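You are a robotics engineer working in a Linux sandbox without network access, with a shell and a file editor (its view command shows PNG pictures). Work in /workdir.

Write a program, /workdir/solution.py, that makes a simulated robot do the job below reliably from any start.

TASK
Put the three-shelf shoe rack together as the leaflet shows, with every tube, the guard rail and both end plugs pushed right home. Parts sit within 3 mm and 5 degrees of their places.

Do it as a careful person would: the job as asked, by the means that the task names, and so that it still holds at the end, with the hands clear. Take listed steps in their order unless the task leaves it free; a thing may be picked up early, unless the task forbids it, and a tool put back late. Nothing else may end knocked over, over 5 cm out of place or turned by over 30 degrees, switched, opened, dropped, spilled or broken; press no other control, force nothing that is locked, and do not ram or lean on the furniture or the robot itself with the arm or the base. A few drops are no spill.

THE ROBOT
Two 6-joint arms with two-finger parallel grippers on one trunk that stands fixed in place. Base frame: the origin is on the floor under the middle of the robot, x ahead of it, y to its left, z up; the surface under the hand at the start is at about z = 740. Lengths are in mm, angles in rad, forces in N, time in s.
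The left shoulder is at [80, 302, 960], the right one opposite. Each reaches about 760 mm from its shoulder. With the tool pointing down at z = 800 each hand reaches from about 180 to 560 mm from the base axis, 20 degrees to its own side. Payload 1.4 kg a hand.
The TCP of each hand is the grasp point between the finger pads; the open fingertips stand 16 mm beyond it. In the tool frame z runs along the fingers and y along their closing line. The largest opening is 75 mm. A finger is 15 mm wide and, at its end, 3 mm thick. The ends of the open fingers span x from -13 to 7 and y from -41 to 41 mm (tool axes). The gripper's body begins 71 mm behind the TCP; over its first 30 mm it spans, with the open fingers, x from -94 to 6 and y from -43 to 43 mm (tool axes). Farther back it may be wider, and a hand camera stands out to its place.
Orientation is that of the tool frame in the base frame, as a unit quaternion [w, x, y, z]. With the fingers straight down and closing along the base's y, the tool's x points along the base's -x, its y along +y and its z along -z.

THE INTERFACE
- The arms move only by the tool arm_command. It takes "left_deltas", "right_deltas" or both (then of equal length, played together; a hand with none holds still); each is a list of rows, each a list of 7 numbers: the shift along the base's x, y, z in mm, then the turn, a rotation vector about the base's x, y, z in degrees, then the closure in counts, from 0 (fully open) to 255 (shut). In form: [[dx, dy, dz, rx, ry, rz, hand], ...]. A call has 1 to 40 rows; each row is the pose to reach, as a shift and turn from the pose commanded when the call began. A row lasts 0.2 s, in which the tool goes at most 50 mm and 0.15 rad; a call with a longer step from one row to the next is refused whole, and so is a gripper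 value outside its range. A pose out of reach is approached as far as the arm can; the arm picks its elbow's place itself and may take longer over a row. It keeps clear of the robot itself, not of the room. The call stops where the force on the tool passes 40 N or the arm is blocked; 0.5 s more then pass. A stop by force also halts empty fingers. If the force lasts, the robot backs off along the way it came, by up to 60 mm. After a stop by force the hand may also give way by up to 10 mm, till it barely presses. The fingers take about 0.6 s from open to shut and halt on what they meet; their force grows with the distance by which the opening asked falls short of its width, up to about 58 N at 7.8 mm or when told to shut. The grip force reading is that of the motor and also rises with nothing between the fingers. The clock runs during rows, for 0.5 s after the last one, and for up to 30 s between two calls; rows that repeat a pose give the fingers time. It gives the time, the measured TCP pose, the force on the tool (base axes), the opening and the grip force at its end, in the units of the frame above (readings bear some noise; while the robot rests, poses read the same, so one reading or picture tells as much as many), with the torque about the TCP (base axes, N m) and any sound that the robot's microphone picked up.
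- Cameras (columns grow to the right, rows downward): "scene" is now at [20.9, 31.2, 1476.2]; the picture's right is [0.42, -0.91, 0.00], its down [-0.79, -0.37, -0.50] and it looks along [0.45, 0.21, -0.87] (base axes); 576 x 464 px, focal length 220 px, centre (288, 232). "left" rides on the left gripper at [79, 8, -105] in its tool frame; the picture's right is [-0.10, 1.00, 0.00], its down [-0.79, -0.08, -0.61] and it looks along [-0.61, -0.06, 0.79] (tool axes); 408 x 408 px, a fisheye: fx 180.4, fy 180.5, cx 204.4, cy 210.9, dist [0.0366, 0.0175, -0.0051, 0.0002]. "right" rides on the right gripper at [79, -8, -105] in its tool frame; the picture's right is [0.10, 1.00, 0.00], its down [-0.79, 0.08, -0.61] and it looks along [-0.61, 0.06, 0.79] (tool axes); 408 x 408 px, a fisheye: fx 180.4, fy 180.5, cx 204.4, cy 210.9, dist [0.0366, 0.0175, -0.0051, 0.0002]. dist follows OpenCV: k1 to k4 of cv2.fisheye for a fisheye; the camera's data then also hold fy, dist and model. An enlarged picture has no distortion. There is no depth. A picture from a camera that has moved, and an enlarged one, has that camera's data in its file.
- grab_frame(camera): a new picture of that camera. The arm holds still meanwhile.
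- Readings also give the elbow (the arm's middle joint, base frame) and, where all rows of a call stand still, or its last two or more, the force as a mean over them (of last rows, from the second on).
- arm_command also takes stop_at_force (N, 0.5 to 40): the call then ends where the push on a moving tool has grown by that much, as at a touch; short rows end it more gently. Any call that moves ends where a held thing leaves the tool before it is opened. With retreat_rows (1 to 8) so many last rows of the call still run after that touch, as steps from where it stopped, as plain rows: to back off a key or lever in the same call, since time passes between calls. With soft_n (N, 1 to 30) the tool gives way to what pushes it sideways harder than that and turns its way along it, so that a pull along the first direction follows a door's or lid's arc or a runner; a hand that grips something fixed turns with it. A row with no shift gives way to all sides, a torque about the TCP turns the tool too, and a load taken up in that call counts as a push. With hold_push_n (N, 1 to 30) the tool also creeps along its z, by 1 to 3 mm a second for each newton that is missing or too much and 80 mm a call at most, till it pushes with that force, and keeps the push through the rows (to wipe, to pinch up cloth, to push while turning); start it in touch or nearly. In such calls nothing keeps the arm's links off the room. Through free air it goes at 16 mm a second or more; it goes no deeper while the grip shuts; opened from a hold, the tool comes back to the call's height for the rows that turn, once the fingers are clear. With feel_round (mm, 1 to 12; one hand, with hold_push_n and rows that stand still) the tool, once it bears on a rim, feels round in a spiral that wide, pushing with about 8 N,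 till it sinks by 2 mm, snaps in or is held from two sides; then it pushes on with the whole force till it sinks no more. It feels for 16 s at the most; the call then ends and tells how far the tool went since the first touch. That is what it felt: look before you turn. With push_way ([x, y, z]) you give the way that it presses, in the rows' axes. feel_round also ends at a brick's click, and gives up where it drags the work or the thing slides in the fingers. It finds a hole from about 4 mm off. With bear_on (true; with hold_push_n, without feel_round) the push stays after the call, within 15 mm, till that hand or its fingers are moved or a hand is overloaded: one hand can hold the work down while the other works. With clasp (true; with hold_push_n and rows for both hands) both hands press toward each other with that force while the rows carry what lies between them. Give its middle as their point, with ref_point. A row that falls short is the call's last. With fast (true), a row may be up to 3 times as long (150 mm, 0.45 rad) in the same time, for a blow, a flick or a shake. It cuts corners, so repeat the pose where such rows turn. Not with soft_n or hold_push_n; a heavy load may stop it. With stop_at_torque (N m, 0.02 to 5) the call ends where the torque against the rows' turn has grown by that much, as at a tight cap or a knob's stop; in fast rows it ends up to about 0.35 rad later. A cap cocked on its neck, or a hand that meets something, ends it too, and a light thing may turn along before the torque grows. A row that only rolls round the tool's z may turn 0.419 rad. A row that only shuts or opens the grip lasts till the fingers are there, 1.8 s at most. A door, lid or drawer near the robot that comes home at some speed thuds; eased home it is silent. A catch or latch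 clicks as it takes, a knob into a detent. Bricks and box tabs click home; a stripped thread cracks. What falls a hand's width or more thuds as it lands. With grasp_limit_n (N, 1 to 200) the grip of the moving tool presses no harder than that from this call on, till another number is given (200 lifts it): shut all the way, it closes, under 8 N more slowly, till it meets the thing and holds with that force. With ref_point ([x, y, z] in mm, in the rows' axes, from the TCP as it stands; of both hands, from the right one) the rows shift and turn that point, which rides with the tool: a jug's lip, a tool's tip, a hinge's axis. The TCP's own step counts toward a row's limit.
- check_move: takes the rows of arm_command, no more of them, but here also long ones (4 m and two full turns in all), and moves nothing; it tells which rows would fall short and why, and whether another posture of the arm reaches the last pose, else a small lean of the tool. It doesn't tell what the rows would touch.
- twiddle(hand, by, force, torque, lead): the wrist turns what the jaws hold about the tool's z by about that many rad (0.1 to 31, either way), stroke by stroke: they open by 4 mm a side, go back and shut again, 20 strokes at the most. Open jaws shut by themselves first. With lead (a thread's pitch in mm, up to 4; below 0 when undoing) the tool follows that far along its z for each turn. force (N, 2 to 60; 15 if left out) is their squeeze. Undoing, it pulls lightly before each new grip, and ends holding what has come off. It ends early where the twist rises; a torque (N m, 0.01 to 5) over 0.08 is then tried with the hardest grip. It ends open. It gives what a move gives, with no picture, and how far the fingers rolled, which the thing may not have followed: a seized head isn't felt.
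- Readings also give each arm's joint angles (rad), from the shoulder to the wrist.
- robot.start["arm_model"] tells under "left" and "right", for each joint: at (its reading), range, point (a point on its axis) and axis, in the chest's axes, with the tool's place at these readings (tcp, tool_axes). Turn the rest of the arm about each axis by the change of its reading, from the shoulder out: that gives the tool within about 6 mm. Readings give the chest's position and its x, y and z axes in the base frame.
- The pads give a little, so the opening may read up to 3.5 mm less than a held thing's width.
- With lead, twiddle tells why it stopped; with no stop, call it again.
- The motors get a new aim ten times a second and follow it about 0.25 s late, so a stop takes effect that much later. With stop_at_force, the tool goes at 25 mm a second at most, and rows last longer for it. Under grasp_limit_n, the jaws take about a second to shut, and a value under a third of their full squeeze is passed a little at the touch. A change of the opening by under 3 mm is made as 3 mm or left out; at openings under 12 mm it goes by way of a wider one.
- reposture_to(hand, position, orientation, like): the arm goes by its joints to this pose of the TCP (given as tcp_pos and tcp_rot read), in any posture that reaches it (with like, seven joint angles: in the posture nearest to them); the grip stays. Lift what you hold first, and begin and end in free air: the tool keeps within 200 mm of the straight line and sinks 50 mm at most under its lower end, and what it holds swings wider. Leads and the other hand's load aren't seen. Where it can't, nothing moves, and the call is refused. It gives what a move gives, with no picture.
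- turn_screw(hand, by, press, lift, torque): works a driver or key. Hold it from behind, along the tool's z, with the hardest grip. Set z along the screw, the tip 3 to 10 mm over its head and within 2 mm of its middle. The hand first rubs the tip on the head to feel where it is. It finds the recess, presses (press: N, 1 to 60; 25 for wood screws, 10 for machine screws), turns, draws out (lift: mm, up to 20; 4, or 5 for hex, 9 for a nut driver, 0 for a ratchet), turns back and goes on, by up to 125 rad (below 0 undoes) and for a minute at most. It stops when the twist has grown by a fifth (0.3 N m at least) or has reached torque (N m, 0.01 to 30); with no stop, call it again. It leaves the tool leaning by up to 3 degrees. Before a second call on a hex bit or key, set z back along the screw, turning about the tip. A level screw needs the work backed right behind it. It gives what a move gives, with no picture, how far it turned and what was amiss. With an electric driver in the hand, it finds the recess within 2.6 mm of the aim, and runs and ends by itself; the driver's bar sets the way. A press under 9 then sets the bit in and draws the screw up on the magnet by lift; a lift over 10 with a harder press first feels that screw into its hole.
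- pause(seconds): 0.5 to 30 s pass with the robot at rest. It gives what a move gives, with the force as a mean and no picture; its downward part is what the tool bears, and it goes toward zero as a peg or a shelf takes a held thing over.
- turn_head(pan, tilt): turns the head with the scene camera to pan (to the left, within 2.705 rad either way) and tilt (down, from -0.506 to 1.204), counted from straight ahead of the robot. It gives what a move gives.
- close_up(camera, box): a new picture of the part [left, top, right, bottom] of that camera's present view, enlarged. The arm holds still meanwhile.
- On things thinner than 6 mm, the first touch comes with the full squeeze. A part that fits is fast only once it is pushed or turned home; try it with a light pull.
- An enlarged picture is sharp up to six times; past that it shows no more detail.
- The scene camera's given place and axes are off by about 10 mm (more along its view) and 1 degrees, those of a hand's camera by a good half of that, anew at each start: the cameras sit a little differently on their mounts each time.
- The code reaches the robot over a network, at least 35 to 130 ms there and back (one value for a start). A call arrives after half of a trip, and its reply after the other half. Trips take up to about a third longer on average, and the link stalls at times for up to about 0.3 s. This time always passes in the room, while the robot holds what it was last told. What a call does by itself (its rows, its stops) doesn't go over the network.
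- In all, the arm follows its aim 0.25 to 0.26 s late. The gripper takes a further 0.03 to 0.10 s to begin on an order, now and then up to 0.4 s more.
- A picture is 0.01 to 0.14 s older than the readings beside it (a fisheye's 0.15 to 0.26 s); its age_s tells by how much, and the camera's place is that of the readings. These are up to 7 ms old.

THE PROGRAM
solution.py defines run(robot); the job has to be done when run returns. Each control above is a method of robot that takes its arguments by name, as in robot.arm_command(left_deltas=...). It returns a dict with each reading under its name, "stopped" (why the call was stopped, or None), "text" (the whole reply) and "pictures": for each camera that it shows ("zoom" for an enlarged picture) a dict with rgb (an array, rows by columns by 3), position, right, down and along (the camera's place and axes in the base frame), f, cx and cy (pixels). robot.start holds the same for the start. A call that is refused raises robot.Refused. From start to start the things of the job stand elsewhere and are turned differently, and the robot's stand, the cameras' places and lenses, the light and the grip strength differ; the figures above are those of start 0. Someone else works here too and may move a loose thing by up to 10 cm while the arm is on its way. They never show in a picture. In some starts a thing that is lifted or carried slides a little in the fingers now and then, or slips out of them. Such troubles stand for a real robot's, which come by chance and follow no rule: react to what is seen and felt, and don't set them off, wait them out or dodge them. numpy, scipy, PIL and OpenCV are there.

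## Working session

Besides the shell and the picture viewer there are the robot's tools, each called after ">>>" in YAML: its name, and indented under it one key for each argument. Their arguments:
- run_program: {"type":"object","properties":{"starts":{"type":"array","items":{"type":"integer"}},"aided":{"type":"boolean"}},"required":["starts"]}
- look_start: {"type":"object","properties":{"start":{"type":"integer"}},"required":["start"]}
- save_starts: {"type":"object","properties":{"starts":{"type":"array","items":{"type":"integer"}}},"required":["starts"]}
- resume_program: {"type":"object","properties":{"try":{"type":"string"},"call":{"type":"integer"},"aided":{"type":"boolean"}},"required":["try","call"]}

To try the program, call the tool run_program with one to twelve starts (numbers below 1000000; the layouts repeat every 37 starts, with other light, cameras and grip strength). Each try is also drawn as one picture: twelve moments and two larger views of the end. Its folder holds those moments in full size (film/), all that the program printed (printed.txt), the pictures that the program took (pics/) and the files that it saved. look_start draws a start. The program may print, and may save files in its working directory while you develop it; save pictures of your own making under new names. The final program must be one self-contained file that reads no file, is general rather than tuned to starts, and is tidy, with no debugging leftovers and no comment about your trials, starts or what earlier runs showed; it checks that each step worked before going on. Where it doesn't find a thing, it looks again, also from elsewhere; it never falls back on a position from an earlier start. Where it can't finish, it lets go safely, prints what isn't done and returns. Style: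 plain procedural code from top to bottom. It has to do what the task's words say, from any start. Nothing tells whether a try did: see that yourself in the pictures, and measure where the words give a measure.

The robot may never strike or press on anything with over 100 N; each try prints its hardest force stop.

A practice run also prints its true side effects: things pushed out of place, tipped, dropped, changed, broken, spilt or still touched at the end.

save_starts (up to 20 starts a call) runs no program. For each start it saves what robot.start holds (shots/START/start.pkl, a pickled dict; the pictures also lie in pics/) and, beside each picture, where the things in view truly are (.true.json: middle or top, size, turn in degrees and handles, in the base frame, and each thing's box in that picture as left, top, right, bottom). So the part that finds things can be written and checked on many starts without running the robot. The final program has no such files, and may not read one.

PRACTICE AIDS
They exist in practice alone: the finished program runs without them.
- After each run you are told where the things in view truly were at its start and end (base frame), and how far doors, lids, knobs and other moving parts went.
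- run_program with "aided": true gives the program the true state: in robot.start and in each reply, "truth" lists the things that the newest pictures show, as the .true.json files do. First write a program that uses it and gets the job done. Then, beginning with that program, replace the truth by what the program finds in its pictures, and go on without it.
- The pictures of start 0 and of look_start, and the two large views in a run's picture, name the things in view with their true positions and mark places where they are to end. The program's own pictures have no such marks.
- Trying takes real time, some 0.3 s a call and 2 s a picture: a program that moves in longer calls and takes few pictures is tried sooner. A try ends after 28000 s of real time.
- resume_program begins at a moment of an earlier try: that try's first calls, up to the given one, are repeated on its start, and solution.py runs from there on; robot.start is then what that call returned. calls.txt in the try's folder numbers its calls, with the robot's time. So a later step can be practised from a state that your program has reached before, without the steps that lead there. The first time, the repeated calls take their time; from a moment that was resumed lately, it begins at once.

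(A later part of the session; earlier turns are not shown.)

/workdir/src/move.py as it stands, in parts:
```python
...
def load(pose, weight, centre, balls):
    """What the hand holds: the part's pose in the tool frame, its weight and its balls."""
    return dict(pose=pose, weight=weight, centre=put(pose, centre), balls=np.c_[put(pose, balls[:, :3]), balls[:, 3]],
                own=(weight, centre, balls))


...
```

```bash
cd /workdir && sed -n 1,300p src/steps.py
```

```text
# ---------------------------------------------------------------- what stands where

PITCH, SOCKET_DEPTH = 167.0, 18.0
TABLE_Z = 740.0


def map_things():
    """Rebuild the boxes that the arms keep clear of."""
    S['boxes'] = {}
    block('table', (100, -900, 600), (1400, 1400, TABLE_Z))
    block('pole', (-60, -45, 0), (30, 45, 1600))
    x0, x1, y0, y1 = S['work']
    block('beyond', (x1, -900, 0), (1400, 1400, 1500))
    block('right of the work', (x0, -900, 0), (1400, y0, 900))
    x0, x1, y0, y1 = S['board']
    block('board', (x0, y0, 0), (x1, y1, BOARD_Z + 27))
    for kind in ('loose', 'rack'):
        for k, T in enumerate(S[kind]):
            box((kind, k), T @ shift(z=-19), (HALF_LENGTH + 8, HALF_WIDTH + 8, 19))
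    for k, T in enumerate(S['tubes']):
        box(('tube', k), T @ shift(z=-TUBE_LENGTH / 2), (5, 5, TUBE_LENGTH / 2))
    for k, T in enumerate(S['panels']):
        box(('panel', k), T @ shift(z=-PANEL_HEIGHT / 2), (HALF_WIDTH + 8, 8, PANEL_HEIGHT / 2))
    if S['rail'] is not None:
        box('rail', S['rail'] @ shift(z=-35), (HALF_LENGTH + 15, 5, 40))
    for level, k in S['posts']:
        box(('post', level, k), post_top(level, k) @ shift(z=-TUBE_LENGTH / 2), (5, 5, TUBE_LENGTH / 2))
    for level, end in S['walls']:
        box(('wall', level, end), S['rack'][level] @ shift(end * HALF_LENGTH, 0, PANEL_HEIGHT / 2), (8, HALF_WIDTH + 8, PANEL_HEIGHT / 2))


def named(kind):
    return [name for name in S['boxes'] if name[0] == kind]


def socket(level, k):
    return put(S['rack'][level], SOCKETS[k])


def ends_from_right(level):
    return sorted((-1, 1), key=lambda end: end * S['rack'][level][1, 0])


def end_sockets(level, end):
    """The near and the far socket at one end of a shelf."""
    return sorted((k for k in range(4) if SOCKETS[k, 0] * end > 0), key=lambda k: socket(level, k)[0])


def post_top(level, k):
    return shift(*socket(level, k) + (TUBE_LENGTH - SOCKET_DEPTH) * UP)


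def radial(hand, heading, radius, z, pitch, yaw=0.0, roll=0.0):
    """Tool pose given round the arm's foot."""
    a = np.radians(heading)
    p = np.r_[S[hand]['point'][0][:2] + radius * np.array([np.cos(a), np.sin(a)]), z]
    return tool(p, heading + yaw, pitch, roll)


def park(hand):
    target = radial(hand, 80 if hand == 'left' else -25, 270, 1060, 55)
    if np.abs(reach(hand, target) - S[hand]['q']).max() > 0.05:
        travel(hand, target)


def look_at_board():
    """Find the tubes, the panels and the rail's bar that are still to be used."""
    park('left')
    x0, x1, y0, y1 = S['board']
    pictures = [close_view('scene', [[x, y + dy, z] for x in (x0, x1) for dy in (-75, 75) for z in (760, 916)], 0)
                for y in np.linspace(y0 + 60, y1 - 60, 4)]
    S['tubes'] = find_tubes(pictures, 8 - len(S['posts']))
    S['panels'] = find_panels(pictures, 4 - len(S['walls']))
    return pictures


def survey_table():
    right, middle, left = survey_shelves()
    S.update(rack=[middle], loose=[left, right], posts=[], walls=[], rail=None)
    corners = [put(T, SOCKETS) for T in (right, middle, left)]
    S['work'] = corners[0][:, 0].min() - 60, np.vstack(corners)[:, 0].max() + 90, corners[0][:, 1].min() - 45, corners[2][:, 1].max()
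    S['board'] = corners[1][:, 0].min() - 250, corners[1][:, 0].min() - 25, corners[0][:, 1].max() + 80, corners[2][:, 1].min() - 20
    pictures = look_at_board()
    points = np.vstack([T[:3, 3] for T in S['tubes']] + [put(T, [side * HALF_WIDTH, 0, 0]) for T in S['panels'] for side in (-1, 1)])
    low, high = points.min(0), points.max(0)
    S['rail'] = find_bar(pictures, (low[0] - 110, low[0]), (low[1] + high[1]) / 2 - 18)
    S['board'] = S['rail'][0, 3] - 15, high[0] + 10, low[1] - 25, high[1] + 15
    map_things()


def learn_arms():
    """Show each hand's camera the shelves from several postures."""
    middle, left, right = [T @ PRINT_FACE for T in S['rack'] + S['loose']]
    ahead = 0.4 * (middle[0, 3] - 595)
    views = dict(
        left=[(50, 380, 1030, 70, 0, 0, [left, middle]), (35, 520, 1020, 45, 25, -25, [left, middle]),
              (20, 400, 1050, 70, -40, 25, [middle, left]), (0, 520, 1010, 35, 0, 0, [middle, left]),
              (-10, 330, 1030, 60, 35, 30, [middle, left]), (-25, 520, 1000, 50, -30, -30, [right, middle]),
              (-45, 380, 1020, 72, 25, 0, [right, middle]), (-10, 400, 1060, 45, 0, -45, [middle, right])],
        right=[(25, 380, 1030, 70, 0, 0, [right, middle]), (35, 520, 1030, 45, 25, -25, [middle, right]),
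               (45, 400, 1040, 70, -40, 25, [right, middle]), (15, 450, 1010, 45, 40, 30, [right, middle]),
               (30, 300, 1000, 50, 0, -35, [right, middle])])
    for hand in ('right', 'left'):
        for k, (heading, radius, z, pitch, yaw, roll, faces) in enumerate(views[hand]):
            travel(hand, radial(hand, heading, radius + ahead, z, pitch, yaw, roll))
            locate_hand(hand, faces, rough=k < 4)
        park(hand)
    for hand in ('left', 'right'):  # DEV
        x, sd = S[hand]['x'], np.sqrt(np.diag(S[hand]['cov']))  # DEV
        note(hand, 'off', np.degrees(x[OFFSET]), 'mount', x[MOUNT][:3], np.degrees(x[MOUNT][3:]), 'foot', x[FOOT][:3], np.degrees(x[FOOT][3:]))  # DEV


def get_ready(robot):
    S.update(robot=robot, lenses=robot.start['pictures'], boxes={})
    block('not yet seen', (120, -900, 0), (1400, 1400, 920))
    for hand in ('left', 'right'):
        start_arm(hand)
    for hand in ('right', 'left'):
        park(hand)
    call('turn_head', pan=0.42, tilt=0.9)
    S['scene'] = camera_pose(whole_view('scene'))
    survey_table()
    learn_arms()


# ---------------------------------------------------------------- gripping

def grip(hand, G, opening, rise, width, check=None):
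    """Come down on the grip pose G from `rise` above it and shut the fingers. Says whether they hold that width."""
    fingers(hand, opening, 2)
    travel(hand, shift(z=rise) @ G)
    if check is not None and not check():
        return False
    settle(hand, shift(z=rise) @ G, within=(1.2, 3))
    line(hand, G, 10, touch=True)
    if np.linalg.norm(where(hand)[:3, 3] - G[:3, 3]) < 6:
        settle(hand, G, within=(1.0, 1.2), tries=2)
        if width[0] < fingers(hand, 0) < width[1]:
            return True
    note('grip failed', S[hand]['gap'], where(hand)[:3, 3] - G[:3, 3])  # DEV
    fingers(hand, opening)
    line(hand, shift(z=rise) @ G, 15)
    return False


def let_go(hand, opening):
    S[hand]['held'] = None
    fingers(hand, opening)


# ---------------------------------------------------------------- the base shelf

SHELF_LOAD = 2.0, np.array([0, 0, -15.0]), np.insert(grid(-201, 201, -103, 103, 33.5, -19).reshape(-1, 3), 3, 19, axis=1)
BAR_WIDTH = (10.0, 16.0)


def bar_grip(end, side, along, pitch):
    """Tool pose on an end bar, in the shelf's frame."""
    return tool([end * HALF_LENGTH, side * along, -7], 90 * side, pitch)


def find_shelf_near(old):
    """Pose of a level shelf that was last seen at `old`."""
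    new = see_shelf_on(old, old[2, 3])
    if new is None:
        park('left')
        for guess in search_print(whole_view('scene'), old[2, 3], old)[:1]:
            new = see_shelf_on(guess, old[2, 3], rough=True)
    if new is None:
        raise Failed('a shelf is not to be seen')
    return levelled(new)


def see_rack():
    """Bring the rack's pose up to date from its uppermost shelf. Says how far it has moved."""
    old = S['rack'][-1]
    new = find_shelf_near(old)
    S['rack'] = [new @ inv(old) @ T for T in S['rack']]
    map_things()
    return np.linalg.norm(put(new, SOCKETS) - put(old, SOCKETS), axis=1).max()


def base_place():
    """Where the base shelf has to lie for the left hand to reach its far sockets, or None if it does."""
    T, foot = S['rack'][0], S['left']['point'][0] + S['left']['x'][FOOT][:3]
    far = np.linalg.norm((put(T, SOCKETS) - foot)[:, :2], axis=1).max()
    beside = max([put(L, SOCKETS)[:, 1].max() for L in S['loose'] if L[1, 3] < T[1, 3]], default=-1e3)
    y = max(foot[1], beside + HALF_LENGTH + 30)
    x = max(S['board'][1] + HALF_WIDTH + 28, min(T[0, 3], foot[0] + 500))
    place = flat(x, y, RIM_Z, np.copysign(np.pi / 2, yaw_of(T)))
    return place if far > max(655, np.linalg.norm((put(place, SOCKETS) - foot)[:, :2], axis=1).max() + 6) else None


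def bring_base_near():
    for _ in range(3):
        see_rack()
        T, place = S['rack'][0], base_place()
        if place is None:
            return
        aside = shift(y=place[1, 3] - T[1, 3]) @ flat(*T[:3, 3], yaw_of(place))
        grips = [(abs(along) / 500, bar_grip(end, side, along, pitch)) for end in (-1, 1) for side in (-1, 1)
                 for along in range(-60, 40, 12) for pitch in range(35, 66, 5) if side * T[0, 1] > 0]
        G, worth = easiest(grips, lambda G, least: ease('left', [T @ G, aside @ G, place @ G, shift(z=40) @ T @ G], 28,
                                                        skip=[('rack', 0), 'table'], least=least))
        note('base', twist(T), twist(place), 'grip', twist(G), worth)  # DEV
        if worth < 0:
            raise Failed('no grip on the base shelf is within reach')
        if grip('left', T @ G, 28, 40, BAR_WIDTH, lambda: see_rack() < 3):
            S['left']['held'] = load(inv(where('left')) @ T, *SHELF_LOAD)
            for pose in (T, aside, place):
                line('left', tool_for('left', shift(z=6) @ pose), 12)
                state('carry')  # DEV
            S['left']['held']['weight'] = 0
            line('left', tool_for('left', place), 6, touch=True)
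            let_go('left', 28)
            S['rack'] = [place]
            map_things()
            line('left', shift(z=45) @ where('left'), 15)


# ---------------------------------------------------------------- the tubes

TUBE_LOAD = 0.2, np.array([0, 0, -80.0]), np.insert(np.linspace([0, 0, -5], [0, 0, -160], 12), 3, 6, axis=1)
TUBE_TIP = np.array([0, 0, -TUBE_LENGTH])
TUBE_WIDTH = (7.0, 10.5)


def beside_socket(level, k):
    """Shift from a seated part to a place outside the socket, where the cameras see both its tip and the rim."""
    return shift(*np.sign(SOCKETS[k, 0]) * 20 * S['rack'][level][:3, 0] + (SOCKET_DEPTH + 12) * UP)


def plan_tube(level, k):
    """Which tube to take and how, and the tool pose that seats it in socket k."""
    mouth, top = socket(level, k), post_top(level, k)[:3, 3]
    out, view = bearing('left', mouth), np.degrees(np.arctan2(*(mouth - S['scene'][:3, 3])[1::-1]))
    order = [(T[0, 3] if level else -T[1, 3]) for T in S['tubes']]
    plans = {}

    def rate_place(G, least):
        hover = beside_socket(level, k) @ G
        sight = 0.6 + 0.4 * max(-1.2, in_sight('left', hover, mouth, [('rack', level), 'board']))
        return min(ease('left', [hover, G, G @ shift(z=-45)], 24, least=least), 1) * sight if sight > least else -9

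    def rate_pick(option, least):
        n, G, depth = option
        return ease('left', [G, shift(z=depth + 24) @ G, shift(z=TUBE_LENGTH + 20) @ G], 24, skip=[('tube', n)], least=least)

    def rate(option, least):
        depth, pitch = option
        places = [(abs(yaw) / 300 + max(0, 30 - abs(out + yaw - view)) / 60, tool(top - depth * UP, out + yaw, pitch))
                  for yaw in (0, -12, 12, -24, 24, -40, 40, 55)]
        place, placing = easiest(places, rate_place, least)
        if place is None:
            return -9
        picks = [(abs(yaw) / 400 + (order[n] - min(order)) / 250, (n, tool(T[:3, 3] - depth * UP, bearing('left', T[:3, 3]) + yaw, pitch), depth))
                 for n, T in enumerate(S['tubes']) for yaw in (0, -15, 15, -30, 30, -45, 45, -60, 60)]
        pick, picking = easiest(picks, rate_pick, least)
        plans[option] = pick, place
        return min(placing, picking) if pick else -9

    best, worth = easiest([(abs(pitch - 50) / 300 + (depth - 32) / 300, (depth, pitch)) for depth in (32, 45, 53, 60, 70)
                           for pitch in range(5, 70, 5)], rate, -0.3)
    note('plan tube', level, k, best, worth)  # DEV
    if best is None:
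        raise Failed('no tube can be brought to a socket')
    return (*plans[best][0], plans[best][1])


def rod_is_there(T, radius, skip):
    """Check a standing tube or sleeve (its top at T) with the hand's camera, and let the arm learn from it."""
    picture = close_view('left', put(T, [[0, 0, 6], [0, 0, -55]]), 14)
    belief = dict(T=T, cov=spread(2.2, [1.5, 1.5, 0.01]))
    there = see_sides(belief, picture, [0, 0, -6], [0, 0, -60], radius, skip)
    if there and see_end(belief, picture, np.zeros(3), UP, radius, skip):
        learn_point('left', picture, T[:3, 3], belief['T'][:3, 3])
    told('there', belief, T)  # DEV
    return there


def see_tube_over(level, k):
    """Measure the held tube against a socket, with the hand's camera and the scene camera."""
    T, mouth, skip = held_at('left'), socket(level, k), [('rack', level)]
    near = close_view('left', [mouth - 3 * UP, put(T, [0, 0, -115])], 12)
    far = close_view('scene', [mouth, put(T, [0, 0, -60])], 18)
    sight_mouth('left', near, mouth, SOCKET_MOUTH)
    belief = held_belief('left', [3, 2, 3], [0.5, 2, 0.5])
    T = belief['T']  # DEV
    seen = see_sides(belief, near, [0, 0, -155], [0, 0, -112], TUBE_RADIUS, skip)
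    see_end(belief, near, TUBE_TIP, -UP, TUBE_RADIUS, skip, plain=True)
    add_arm_doubt(belief, 'left')
    seen |= see_sides(belief, far, [0, 0, -155], [0, 0, -60], TUBE_RADIUS, skip)
    see_end(belief, far, TUBE_TIP, -UP, TUBE_RADIUS, skip, plain=True)
    told('tube', belief, T, TUBE_TIP)  # DEV
    seen_held('left', belief['T'])
    return seen
```

```bash
cd /workdir && sed -n 300,600p src/steps.py; cat e18.py; cat e16.py; cat tr.sh; cat o2.py
```

```text
def upright_at(T, point, own=(0, 0, 0)):
    """The pose T, stood upright by the least turn and moved so that its own point lies at `point`."""
    T = rigid(turn(np.cross(T[:3, 2], UP)) @ T[:3, :3])
    return shift(*point - put(T, own)) @ T


def insert_tube(level, k):
    """Lower the held tube into socket k. Says whether it stands on the socket's floor."""
    for offset in ((0, 0), (0, 0), (3.5, 0), (-3.5, 0), (0, 3.5), (0, -3.5)):
        if see_rack() > 8:
            return False
        see_tube_over(level, k)
        mouth, tip = socket(level, k) + [*offset, 0], put(S['left']['held']['pose'], TUBE_TIP)
        at_mouth = tool_for('left', upright_at(held_at('left'), mouth, TUBE_TIP))
        line('left', shift(z=9) @ at_mouth, 6)
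        e = settle('left', shift(z=6) @ at_mouth, tip)
        line('left', shift(z=-14) @ at_mouth, 3.5, touch=True)
        depth = mouth[2] - put(where('left'), tip)[2]
        note('insert', e, put(where('left'), tip) - mouth)  # DEV
        if depth > 6:
            line('left', shift(z=-SOCKET_DEPTH - 7) @ at_mouth, 5, touch=True)
            depth = mouth[2] - put(where('left'), tip)[2]
            note('  deeper', put(where('left'), tip) - mouth)  # DEV
            if abs(depth - SOCKET_DEPTH) < 5:
                return True
        line('left', shift(z=12) @ at_mouth, 8)
        line('left', beside_socket(level, k) @ shift(z=-SOCKET_DEPTH) @ at_mouth, 8)
    return False


def place_tube(level, k):
    n, G, depth, place = plan_tube(level, k)
    T = S['tubes'][n]
    if not grip('left', G, 24, depth + 24, TUBE_WIDTH, lambda: rod_is_there(T, TUBE_RADIUS, [('tube', n)])):
        look_at_board()
        map_things()
        return False
    S['left']['held'] = load(inv(where('left')) @ T, *TUBE_LOAD)
    del S['tubes'][n]
    map_things()
    line('left', shift(z=35) @ where('left'), 12)
    line('left', shift(z=TUBE_LENGTH + 20) @ G, 30)
    travel('left', beside_socket(level, k) @ place)
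    if not insert_tube(level, k):
        raise Failed('a tube does not go into its socket')
    line('left', shift(z=0.5) @ where('left'), 5, touch=True)
    let_go('left', 24)
    S['posts'].append((level, k))
    map_things()
    back_off('left')
    return True


def place_tubes(level):
    for k in [k for end in ends_from_right(level) for k in end_sockets(level, end)[::-1]]:
        for _ in range(3):
            if place_tube(level, k):
                break


# ---------------------------------------------------------------- the panels

PANEL_LOAD = 0.6, np.array([0, 0, -60.0]), np.insert(grid(-112, 112, -112, -10, 17).reshape(-1, 3)[:, [0, 2, 1]], 3, 10, axis=1)
NEAR_SLEEVE, FAR_SLEEVE = np.array([-HALF_WIDTH, 0, 0]), np.array([HALF_WIDTH, 0, 0])
SLEEVE_DOWN = np.array([0, 0, -PANEL_HEIGHT])
SLEEVE_WIDTH = (12.0, 17.0)
PANEL_HOVER = 22.0


def see_posts(level, ks):
    """Where the tops of some standing tubes are; None for one that is not seen."""
    tops = []
    for k in ks:
        T = post_top(level, k)
        picture = close_view('scene', put(T, [[0, 0, 0], [0, 0, -40]]), 20)
        belief = dict(T=T, cov=spread([2, 2, 0.05], 0.01))
        tops.append(belief['T'][:3, 3] if see_mouth(belief, picture, np.zeros(3), TUBE_MOUTH, [('post', level, k)]) else None)
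        told('post', belief, T)  # DEV
    return tops


def panel_between(near, far):
    """Pose of an upright panel whose sleeves' lower ends are at these points."""
    return flat(*(near + far) / 2 - SLEEVE_DOWN, np.arctan2(*(far - near)[1::-1]))


def see_standing_panel(n):
    """Exact pose of a panel on the board, which may lean, or None."""
    T, skip = S['panels'][n], named('panel')
    picture = close_view('scene', put(T, [NEAR_SLEEVE, FAR_SLEEVE, NEAR_SLEEVE + SLEEVE_DOWN]), 20)
    belief = dict(T=T, cov=spread([2, 2, 0.5], [4, 0.1, 1]))
    seen = [see_mouth(belief, picture, sleeve, SLEEVE_MOUTH, skip) for sleeve in (NEAR_SLEEVE, FAR_SLEEVE)]
    see_sides(belief, picture, NEAR_SLEEVE - 12 * UP, NEAR_SLEEVE - 100 * UP, SLEEVE_RADIUS, list(S['boxes']))
    told('standing', belief, T)  # DEV
    return belief['T'] if all(seen) else None


def plan_panel(seat):
    """Which panel to take, and the tool's pose in its frame, for a panel that is to sit at `seat`.
    The outer panels go first: only the inner ones allow the flat grip that the upper level needs."""
    hover = shift(z=TUBE_LENGTH - SOCKET_DEPTH + PANEL_HOVER) @ seat
    rows = np.array([T[0, 3] for T in S['panels']])
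    wanted = rows.min() if len(rows) == 3 else rows.max()

    def rate(option, least):
        n, G = option
        T = S['panels'][n]
        placing = ease('left', [hover @ G, seat @ G, seat @ G @ shift(z=-45)], 26, skip=named('post'), least=least)
        return min(placing, ease('left', [T @ G, shift(z=38) @ T @ G], 26, skip=named('panel'), least=least)) if placing > least else -9

    grips = [(abs(pitch - 45) / 300 + depth / 400 - yaw / 100, tool(NEAR_SLEEVE - depth * UP, yaw, pitch) @ shift(z=yaw / 4))
             for pitch in range(20, 70, 5) for depth in (13, 35, 50, 62) for yaw in (0, -6, -11, -15)]
    best, worth = easiest([(cost + abs(wanted - T[0, 3]) / 80, (n, G)) for n, T in enumerate(S['panels']) for cost, G in grips], rate, -0.5)
    if best is None:
        raise Failed('no panel can be brought to the rack')
    note('plan panel', best[0], np.degrees(np.arcsin(-best[1][2, 2])), np.degrees(np.arctan2(best[1][1, 2], best[1][0, 2])), best[1][:3, 3], worth)  # DEV
    return best


def see_panel_over(near, level):
    """Measure the held panel against the top of the near tube."""
    T, skip = held_at('left'), named('post')
    close = close_view('left', [near, put(T, NEAR_SLEEVE - 60 * UP)], 14)
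    whole = close_view('scene', put(T, [NEAR_SLEEVE - 30 * UP, FAR_SLEEVE, NEAR_SLEEVE + SLEEVE_DOWN, FAR_SLEEVE + SLEEVE_DOWN]), 25)
    sight_mouth('left', close, near, TUBE_MOUTH)
    belief = held_belief('left', [2.5, 2, 2.5], [1, 1.5, 1])
    T = belief['T']  # DEV
    see_sides(belief, close, NEAR_SLEEVE - 115 * UP, NEAR_SLEEVE - 60 * UP, SLEEVE_RADIUS, skip)
    see_end(belief, close, NEAR_SLEEVE + SLEEVE_DOWN, -UP, SLEEVE_RADIUS, skip)
    add_arm_doubt(belief, 'left')
    seen = see_mouth(belief, whole, FAR_SLEEVE, SLEEVE_MOUTH, skip)
    for sleeve in (NEAR_SLEEVE, FAR_SLEEVE):
        see_sides(belief, whole, sleeve - 115 * UP, sleeve - 12 * UP, SLEEVE_RADIUS, skip)
    see_end(belief, whole, NEAR_SLEEVE + SLEEVE_DOWN, -UP, SLEEVE_RADIUS, skip)
    told('panel', belief, T, NEAR_SLEEVE + SLEEVE_DOWN, FAR_SLEEVE + SLEEVE_DOWN)  # DEV
    seen_held('left', belief['T'])
    return seen


def slide_panel_on(level, near, far):
    """Thread the held panel's sleeves over two tubes, the near one first. Says whether it went down."""
    level_pose = panel_between(near, far)
    tilted = about(near, level_pose[:3, 1] * -0.03) @ level_pose
    for _ in range(3):
        see_panel_over(near, level)
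        tip = put(S['left']['held']['pose'], NEAR_SLEEVE + SLEEVE_DOWN)
        line('left', tool_for('left', shift(z=6) @ tilted), 8)
        e = settle('left', tool_for('left', shift(z=4) @ tilted), tip, within=(0.6, 2))
        note('panel above', e, put(held_at('left'), FAR_SLEEVE + SLEEVE_DOWN) - far)  # DEV
        for depth, pose in ((6, tilted), (25, level_pose)):
            line('left', tool_for('left', shift(z=-depth) @ pose), 3, touch=True)
            note('panel down', depth, put(held_at('left'), NEAR_SLEEVE + SLEEVE_DOWN) - near, put(held_at('left'), FAR_SLEEVE + SLEEVE_DOWN) - far)  # DEV
        close_view('scene', put(held_at('left'), [NEAR_SLEEVE, FAR_SLEEVE, NEAR_SLEEVE + SLEEVE_DOWN, FAR_SLEEVE + SLEEVE_DOWN]), 25)  # DEV
        if put(held_at('left'), [NEAR_SLEEVE + SLEEVE_DOWN, FAR_SLEEVE + SLEEVE_DOWN])[:, 2].max() < near[2] - 15:
            return True
        line('left', tool_for('left', shift(z=PANEL_HOVER) @ level_pose), 8)
    return False


def place_panel(level, end):
    park('left')
    see_rack()
    ks = end_sockets(level, end)
    near, far = see_posts(level, ks)
    seat = panel_between(*[socket(level, k) for k in ks])
    n, G = plan_panel(seat)
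    T = see_standing_panel(n)
    if T is None or not grip('left', T @ G, 26, 38, SLEEVE_WIDTH, lambda: rod_is_there(T @ shift(*NEAR_SLEEVE), SLEEVE_RADIUS, named('panel'))):
        look_at_board()
        map_things()
        return False
    S['left']['held'] = load(inv(where('left')) @ T, *PANEL_LOAD)
    del S['panels'][n]
    map_things()
    line('left', shift(z=35) @ T @ G, 10)
    travel('left', tool_for('left', shift(z=PANEL_HOVER) @ panel_between(near, far)))
    if not slide_panel_on(level, near, far):
        raise Failed('a panel does not go over its tubes')
    line('left', tool_for('left', shift(z=-3) @ seat), 15, touch=True)
    note('panel seated', put(held_at('left'), [NEAR_SLEEVE + SLEEVE_DOWN, FAR_SLEEVE + SLEEVE_DOWN]) - [socket(level, k) for k in ks])  # DEV
    let_go('left', 26)
    S['walls'].append((level, end))
    map_things()
    back_off('left')
    return True


def place_panels(level):
    for end in ends_from_right(level):
        for _ in range(3):
            if place_panel(level, end):
                break


# ---------------------------------------------------------------- the upper shelves

def see_loose_shelf(n):
    """Bring a loose shelf's pose up to date. Says how far it has moved."""
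    old = S['loose'][n]
    new = find_shelf_near(old)
    S['loose'][n] = new
    map_things()
    return np.linalg.norm(put(new, SOCKETS) - put(old, SOCKETS), axis=1).max()


def see_held_shelf(hand, rough=False):
    T = see_shelf(held_at(hand), spread(12, 3), rough)
    if T is None and not rough:
        return see_held_shelf(hand, True)
    if T is not None:
        note('held shelf', twist(inv(held_at(hand)) @ T) * [1, 1, 1, 57.3, 57.3, 57.3])  # DEV
        seen_held(hand, T)
    return T is not None


def shelf_seat(level):
    return shift(z=PITCH) @ S['rack'][level - 1]


def corner_misses(T, target):
    return put(T, SOCKETS) - put(target, SOCKETS)


def lift_shelf(hand, n, G):
    """Take a loose shelf by an end bar and lift it off the table."""
    T = S['loose'][n]
    if not grip(hand, T @ G, 28, 40, BAR_WIDTH, lambda: see_loose_shelf(n) < 3):
        return False
    S[hand]['held'] = load(inv(where(hand)) @ T, *SHELF_LOAD)
    del S['loose'][n]
    map_things()
    line(hand, tool_for(hand, shift(z=3) @ T), 2)
    line(hand, tool_for(hand, shift(z=60) @ T), 12)
    return see_held_shelf(hand, True)


def lower_shelf(level):
    """Set the held shelf on the four tubes below it. Says whether every corner went down."""
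    seat = shelf_seat(level)
    above = shift(z=SOCKET_DEPTH + 6) @ seat
    for _ in range(3):
        for _ in range(5):
            see_held_shelf('left')
            misses = corner_misses(held_at('left'), above)
            note('shelf misses', misses.T.ravel())  # DEV
            if np.abs(misses[:, :2]).max() < 1.5 and np.abs(misses[:, 2]).max() < 3:
                break
            line('left', tool_for('left', above), min(8, 0.5 + np.abs(misses).max() / 3))
        line('left', tool_for('left', shift(z=8) @ seat), 2.5, touch=True)
        see_held_shelf('left'); note('shelf half', corner_misses(held_at('left'), seat).T.ravel())  # DEV
        S['left']['held']['weight'] = 0
        line('left', tool_for('left', shift(z=-6) @ seat), 2.5, touch=True)
        see_held_shelf('left')
        misses = corner_misses(held_at('left'), seat)
        note('shelf down', misses.T.ravel())  # DEV
        if misses[:, 2].max() < 10:
            return True
        line('left', tool_for('left', shift(z=15) @ above), 4)
    return False


def place_shelf(level):
    park('left')
    see_rack()
    n = 0
    see_loose_shelf(n)
    T, seat = S['loose'][n], shelf_seat(level)
    hover = shift(z=SOCKET_DEPTH + 30) @ seat
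    grips = [(abs(along + 30) / 400 + abs(pitch - 40) / 300, bar_grip(end, side, along, pitch)) for end in (-1, 1) for side in (-1, 1)
             for along in range(-60, 40, 10) for pitch in range(20, 66, 5) if side * seat[0, 1] > 0]
    G, worth = easiest(grips, lambda G, least: ease('left', [T @ G, hover @ G, seat @ G, shift(z=60) @ T @ G], 28,
                                                    skip=[('loose', n), 'table'], least=least))
    note('shelf grip', twist(G), np.degrees(np.arcsin(-G[2, 2])), worth)  # DEV
    if not lift_shelf('left', n, G):
        return False
    travel('left', tool_for('left', hover), 22)
    if not lower_shelf(level):
        raise Failed('a shelf does not go onto its tubes')
    let_go('left', 28)
    S['rack'].append(seat)
    map_things()
    line('left', shift(z=35) @ where('left') @ shift(z=-20), 12)
    T = see_shelf(seat, spread(10, 2))
    note('shelf sits', corner_misses(T, seat).T.ravel())  # DEV
    return True
def main(robot):
    get_ready(robot); true_frame(); dump('ready'); note('CHECK ready', DEV['n'])
    bring_base_near(); check('base')
    place_tubes(0); check('tubes0')
    place_panels(0); check('panels0')
    place_shelf(1); check('shelf1')
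    place_tubes(1); check('tubes1')
    place_panels(1); check('panels1')
def main(robot):
    restore(robot, '/workdir/runs/027_start7/shelf1.pkl')
    place_tubes(1); check('tubes1')
    place_panels(1); check('panels1')
#!/bin/bash
# tr.sh run-prefix [grep -v pattern]
for d in /workdir/runs/$1*; do echo == $(basename $d); grep -v "see_shelf\|search\|locate\|stops so far: [0-9]*'\]${2:+\|$2}" $d/trace.txt | sed 's/np.float64//g; s/  */ /g' | cut -c1-${W:-330}; done
# offline access to the program's functions
import sys,os,pickle
src=''.join(open(f'/workdir/src/{p}.py').read() for p in ['core','move','see','shelves','parts','steps'] if os.path.exists(f'/workdir/src/{p}.py'))
exec(src.replace('def run(robot)','def job(robot)')); exec(open('/workdir/src/dev.py').read())
from PIL import Image
def load_state(p):
    S.update(pickle.load(open('/workdir/runs/'+p,'rb'))[0])
    for h in ('left','right'): S[h]['lengths']=arm_lengths(S[h])
def tile(ims,cols,out='/workdir/tmp/a.png'):
    h=max(i.shape[0] for i in ims);w=max(i.shape[1] for i in ims)
    M=np.zeros((h*((len(ims)+cols-1)//cols),w*cols,3),np.uint8)
    for k,i in enumerate(ims):
        if i.ndim==2: i=np.dstack([i]*3)
        M[k//cols*h:k//cols*h+i.shape[0],k%cols*w:k%cols*w+i.shape[1]]=np.clip(i,0,255)
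    Image.fromarray(M).save(out)
import json,glob
def pics(run):
    """pictures of a run, in order, with call number n, C (camera-from-table), tool poses"""
    log=pickle.load(open(f'/workdir/runs/{run}/log.pkl','rb'))
    es=[e for e in log if 'pic' in e]
    fs=sorted(glob.glob(f'/workdir/runs/{run}/pics/*.png'),key=lambda f:int(os.path.basename(f).split('_')[0]))
    fs=[f for f in fs if not os.path.basename(f).startswith('000')]
    fs=fs[len(fs)-len(es):]
    out=[]
    for e,f in zip(es,fs):
        p=dict(e['pic']);p['rgb']=np.array(Image.open(f).convert('RGB'));p['n']=e['n'];p['C']=p['from']=e.get('C');p['tool']=e.get('tool');p['file']=f;p['truth']=e.get('truth');out.append(p)
    return out
def load_log(run): return pickle.load(open(f'/workdir/runs/{run}/log.pkl','rb'))
def mark(p,P,im=None,col=(0,255,0),r=2,C=None):
    im=p['rgb'].copy() if im is None else im
    for u in pixels(p,put(p['C'] if C is None else C,np.reshape(P,(-1,3)))):
        if np.abs(u).max()<5000: cv2.circle(im,tuple(int(round(v*16-8)) for v in u),int(r*16),col,1,cv2.LINE_AA,4)
    return im
def outline(p,T,z0,z1,r,im,col=(0,255,0),C=None):
    C=p['C'] if C is None else C
    X=C@T;e=inv(X)[:3,3];side=unit(np.cross([0,0,1],e))
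    for s in (-1,1): mark(p,put(T,np.linspace([0,0,z0],[0,0,z1],14)+s*r*side),im,col,0.5,C)
    a=np.linspace(0,6.28,16)
    for z in (z0,z1): mark(p,put(T,np.c_[r*np.cos(a),r*np.sin(a),a*0+z]),im,col,0.5,C)
    return im
```

View /workdir/start0/pics/000_scene.png

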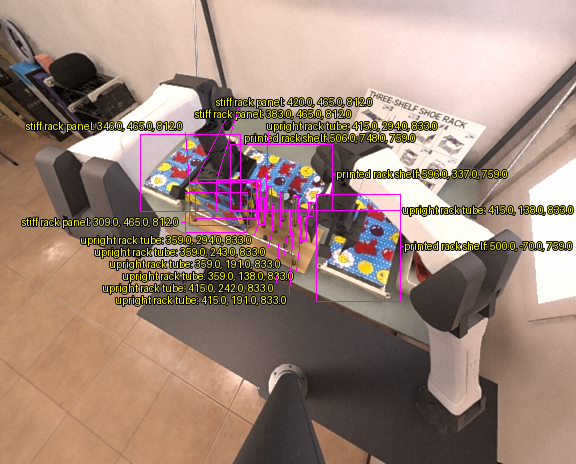

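```bash
cd /workdir && ls runs | tail -30; ls runs/029_start7 runs/031_start7; cat e20.py; cat tmp/f4.py; ls shots
```

```text
012_start1
013_start1
014_start1
015_start1
016_start1
017_start1
018_start1
019_start1
020_start1
021_start1
022_start1
022_start7
023_start0
023_start16
023_start3
023_start7
023_start8
024_start7
025_start7
026_start7
027_start7
028_start7
029_start7
030_start7
031_start16
031_start7
031_start8
032_start7
033_start7
034_start7
runs/029_start7:
calls.txt
end.pkl
film
film.png
log.pkl
pics
printed.txt
solution.py
trace.txt
tubes1.pkl

runs/031_start7:
base.pkl
calls.txt
end.pkl
film
film.png
log.pkl
panels0.pkl
pics
printed.txt
ready.pkl
shelf1.pkl
solution.py
trace.txt
tubes0.pkl
def probe(hand, T):
    q, m = posture(hand, T)
    if m < 0.02: return None
    s = gap_between(S[hand]['command'], T)
    r = call('check_move', **{hand + '_deltas': [[*map(float, s[:3]), *map(float, np.degrees(s[3:])), 0]]})
    return q, r['text']
def main(robot):
    restore(robot, '/workdir/runs/027_start7/shelf1.pkl')
    travel('left', tool([380, 300, 1080], 0, 50))
    rng = np.random.default_rng(0); out = []
    while len(out) < 260:
        h = rng.uniform(-75, 60); a = np.radians(h); r = rng.uniform(130, 290)
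        T = tool([60 + r * np.cos(a), 300 + r * np.sin(a), rng.uniform(770, 1050)], h + rng.choice([0, rng.uniform(-90, 90)]), rng.uniform(20, 90))
        p = probe('left', T)
        if p: out.append((T, *p))
    pickle.dump(out, open('probe.pkl', 'wb'))
exec(open('/workdir/o2.py').read())
import time
for dx,dr in ((0,0),(-50,-50),(-100,-88),(-150,-138)):
    load_state('024_start7/base.pkl')
    for kind in ('panels','tubes','loose'): S[kind]=[shift(x=dx)@T for T in S[kind]]
    S['rail']=shift(x=dx)@S['rail']; S['rack']=[shift(x=dr,y=40*(dx<-60))@T for T in S['rack']]; S['board']=np.array(S['board'])+[dx,dx,0,0]; map_things()
    print('layout',dx)
    for level in (0,1):
      for k in [k for end in ends_from_right(level) for k in end_sockets(level, end)[::-1]]:
        t=time.time()
        try: n,G,depth,place=plan_tube(level,k)
        except Failed: print('fail'); continue
        print('  ',np.round(S['tubes'][n][:2,3]-[dx,0]),round(np.degrees(np.arctan2(G[1,2],G[0,2]))),DEV['trace'][-1][7:],round(time.time()-t,1)); del S['tubes'][n]; S['posts'].append((level,k)); map_things()
      for end in ends_from_right(level):
        ks=end_sockets(level,end); seat=panel_between(*[socket(level,k) for k in ks]); t=time.time()
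        try: n,G=plan_panel(seat)
        except Failed: print('fail'); continue
        print('  ',round(S['panels'][n][0,3]-dx),DEV['trace'][-1][7:],round(time.time()-t,1),end='')
        for P in (S['panels'][n]@G, shift(z=169)@seat@G): e=ease('left',[P],26,skip=named('panel')+named('post')); print('   ',round(e,2),round(joints_for('left',P)[1],2),S['nearest'],end='')
        print(); del S['panels'][n]; S['walls'].append((level,end)); map_things()
      S['rack'].append(shelf_seat(level+1)); del S['loose'][0]; map_things()
0
1
10
11
12
13
14
15
16
17
18
19
2
3
4
5
6
7
8
9
```

```bash
cd /workdir && grep -h "  ! " runs/03[1-4]*/trace.txt runs/02[4-9]*/trace.txt | cut -c1-420 | sed 's/^\[[0-9 s]*\]//' | sed 's/[0-9][0-9.]*/N/g' | sort | uniq -c | sort -rn | head -12; cat e21.py; python3 -c "
import pickle,numpy as np
np.set_printoptions(precision=1,suppress=True)
s=pickle.load(open('shots/0/start.pkl','rb'))
m=s['arm_model']['left'];print(np.degrees(m['range']))
"
```

```text
      2    ! arm_command stopped in row N (left hand): the held thing left the tool; the commanded pose is now the measured one ['stopped in row N (left hand): the held thing left the tool; the commanded pose is now the measured one']
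      1    ! arm_command None ["left hand out of reach, approached as far as the arm can: row N (row N: the arm would meet the robot's body; short by N mm and N rad)"]
def keep(tag, p):
    cv2.imwrite(tag + '.png', p['rgb'][..., ::-1])
def main(robot):
    restore(robot, '/workdir/runs/027_start7/shelf1.pkl')
    P = put(S['true'], [359, 180, 770]); L = put(S['true'], [321, 128, 790])
    keep('a', close_view('scene', [P], 22)); keep('b', close_view('scene', [L], 50))
    travel('left', tool(P + [0, 10, 45], -80, 35))
    keep('c', close_view('left', [P], 20)); keep('d', close_view('left', [L], 55))
    note(truth('plug'), truth('rail'))
[[-148.  173.]
 [ -88.  118.]
 [   0.    0.]
 [   2.  175.]
 [ -88.   88.]
 [   2.  178.]
 [-118.  118.]]
```

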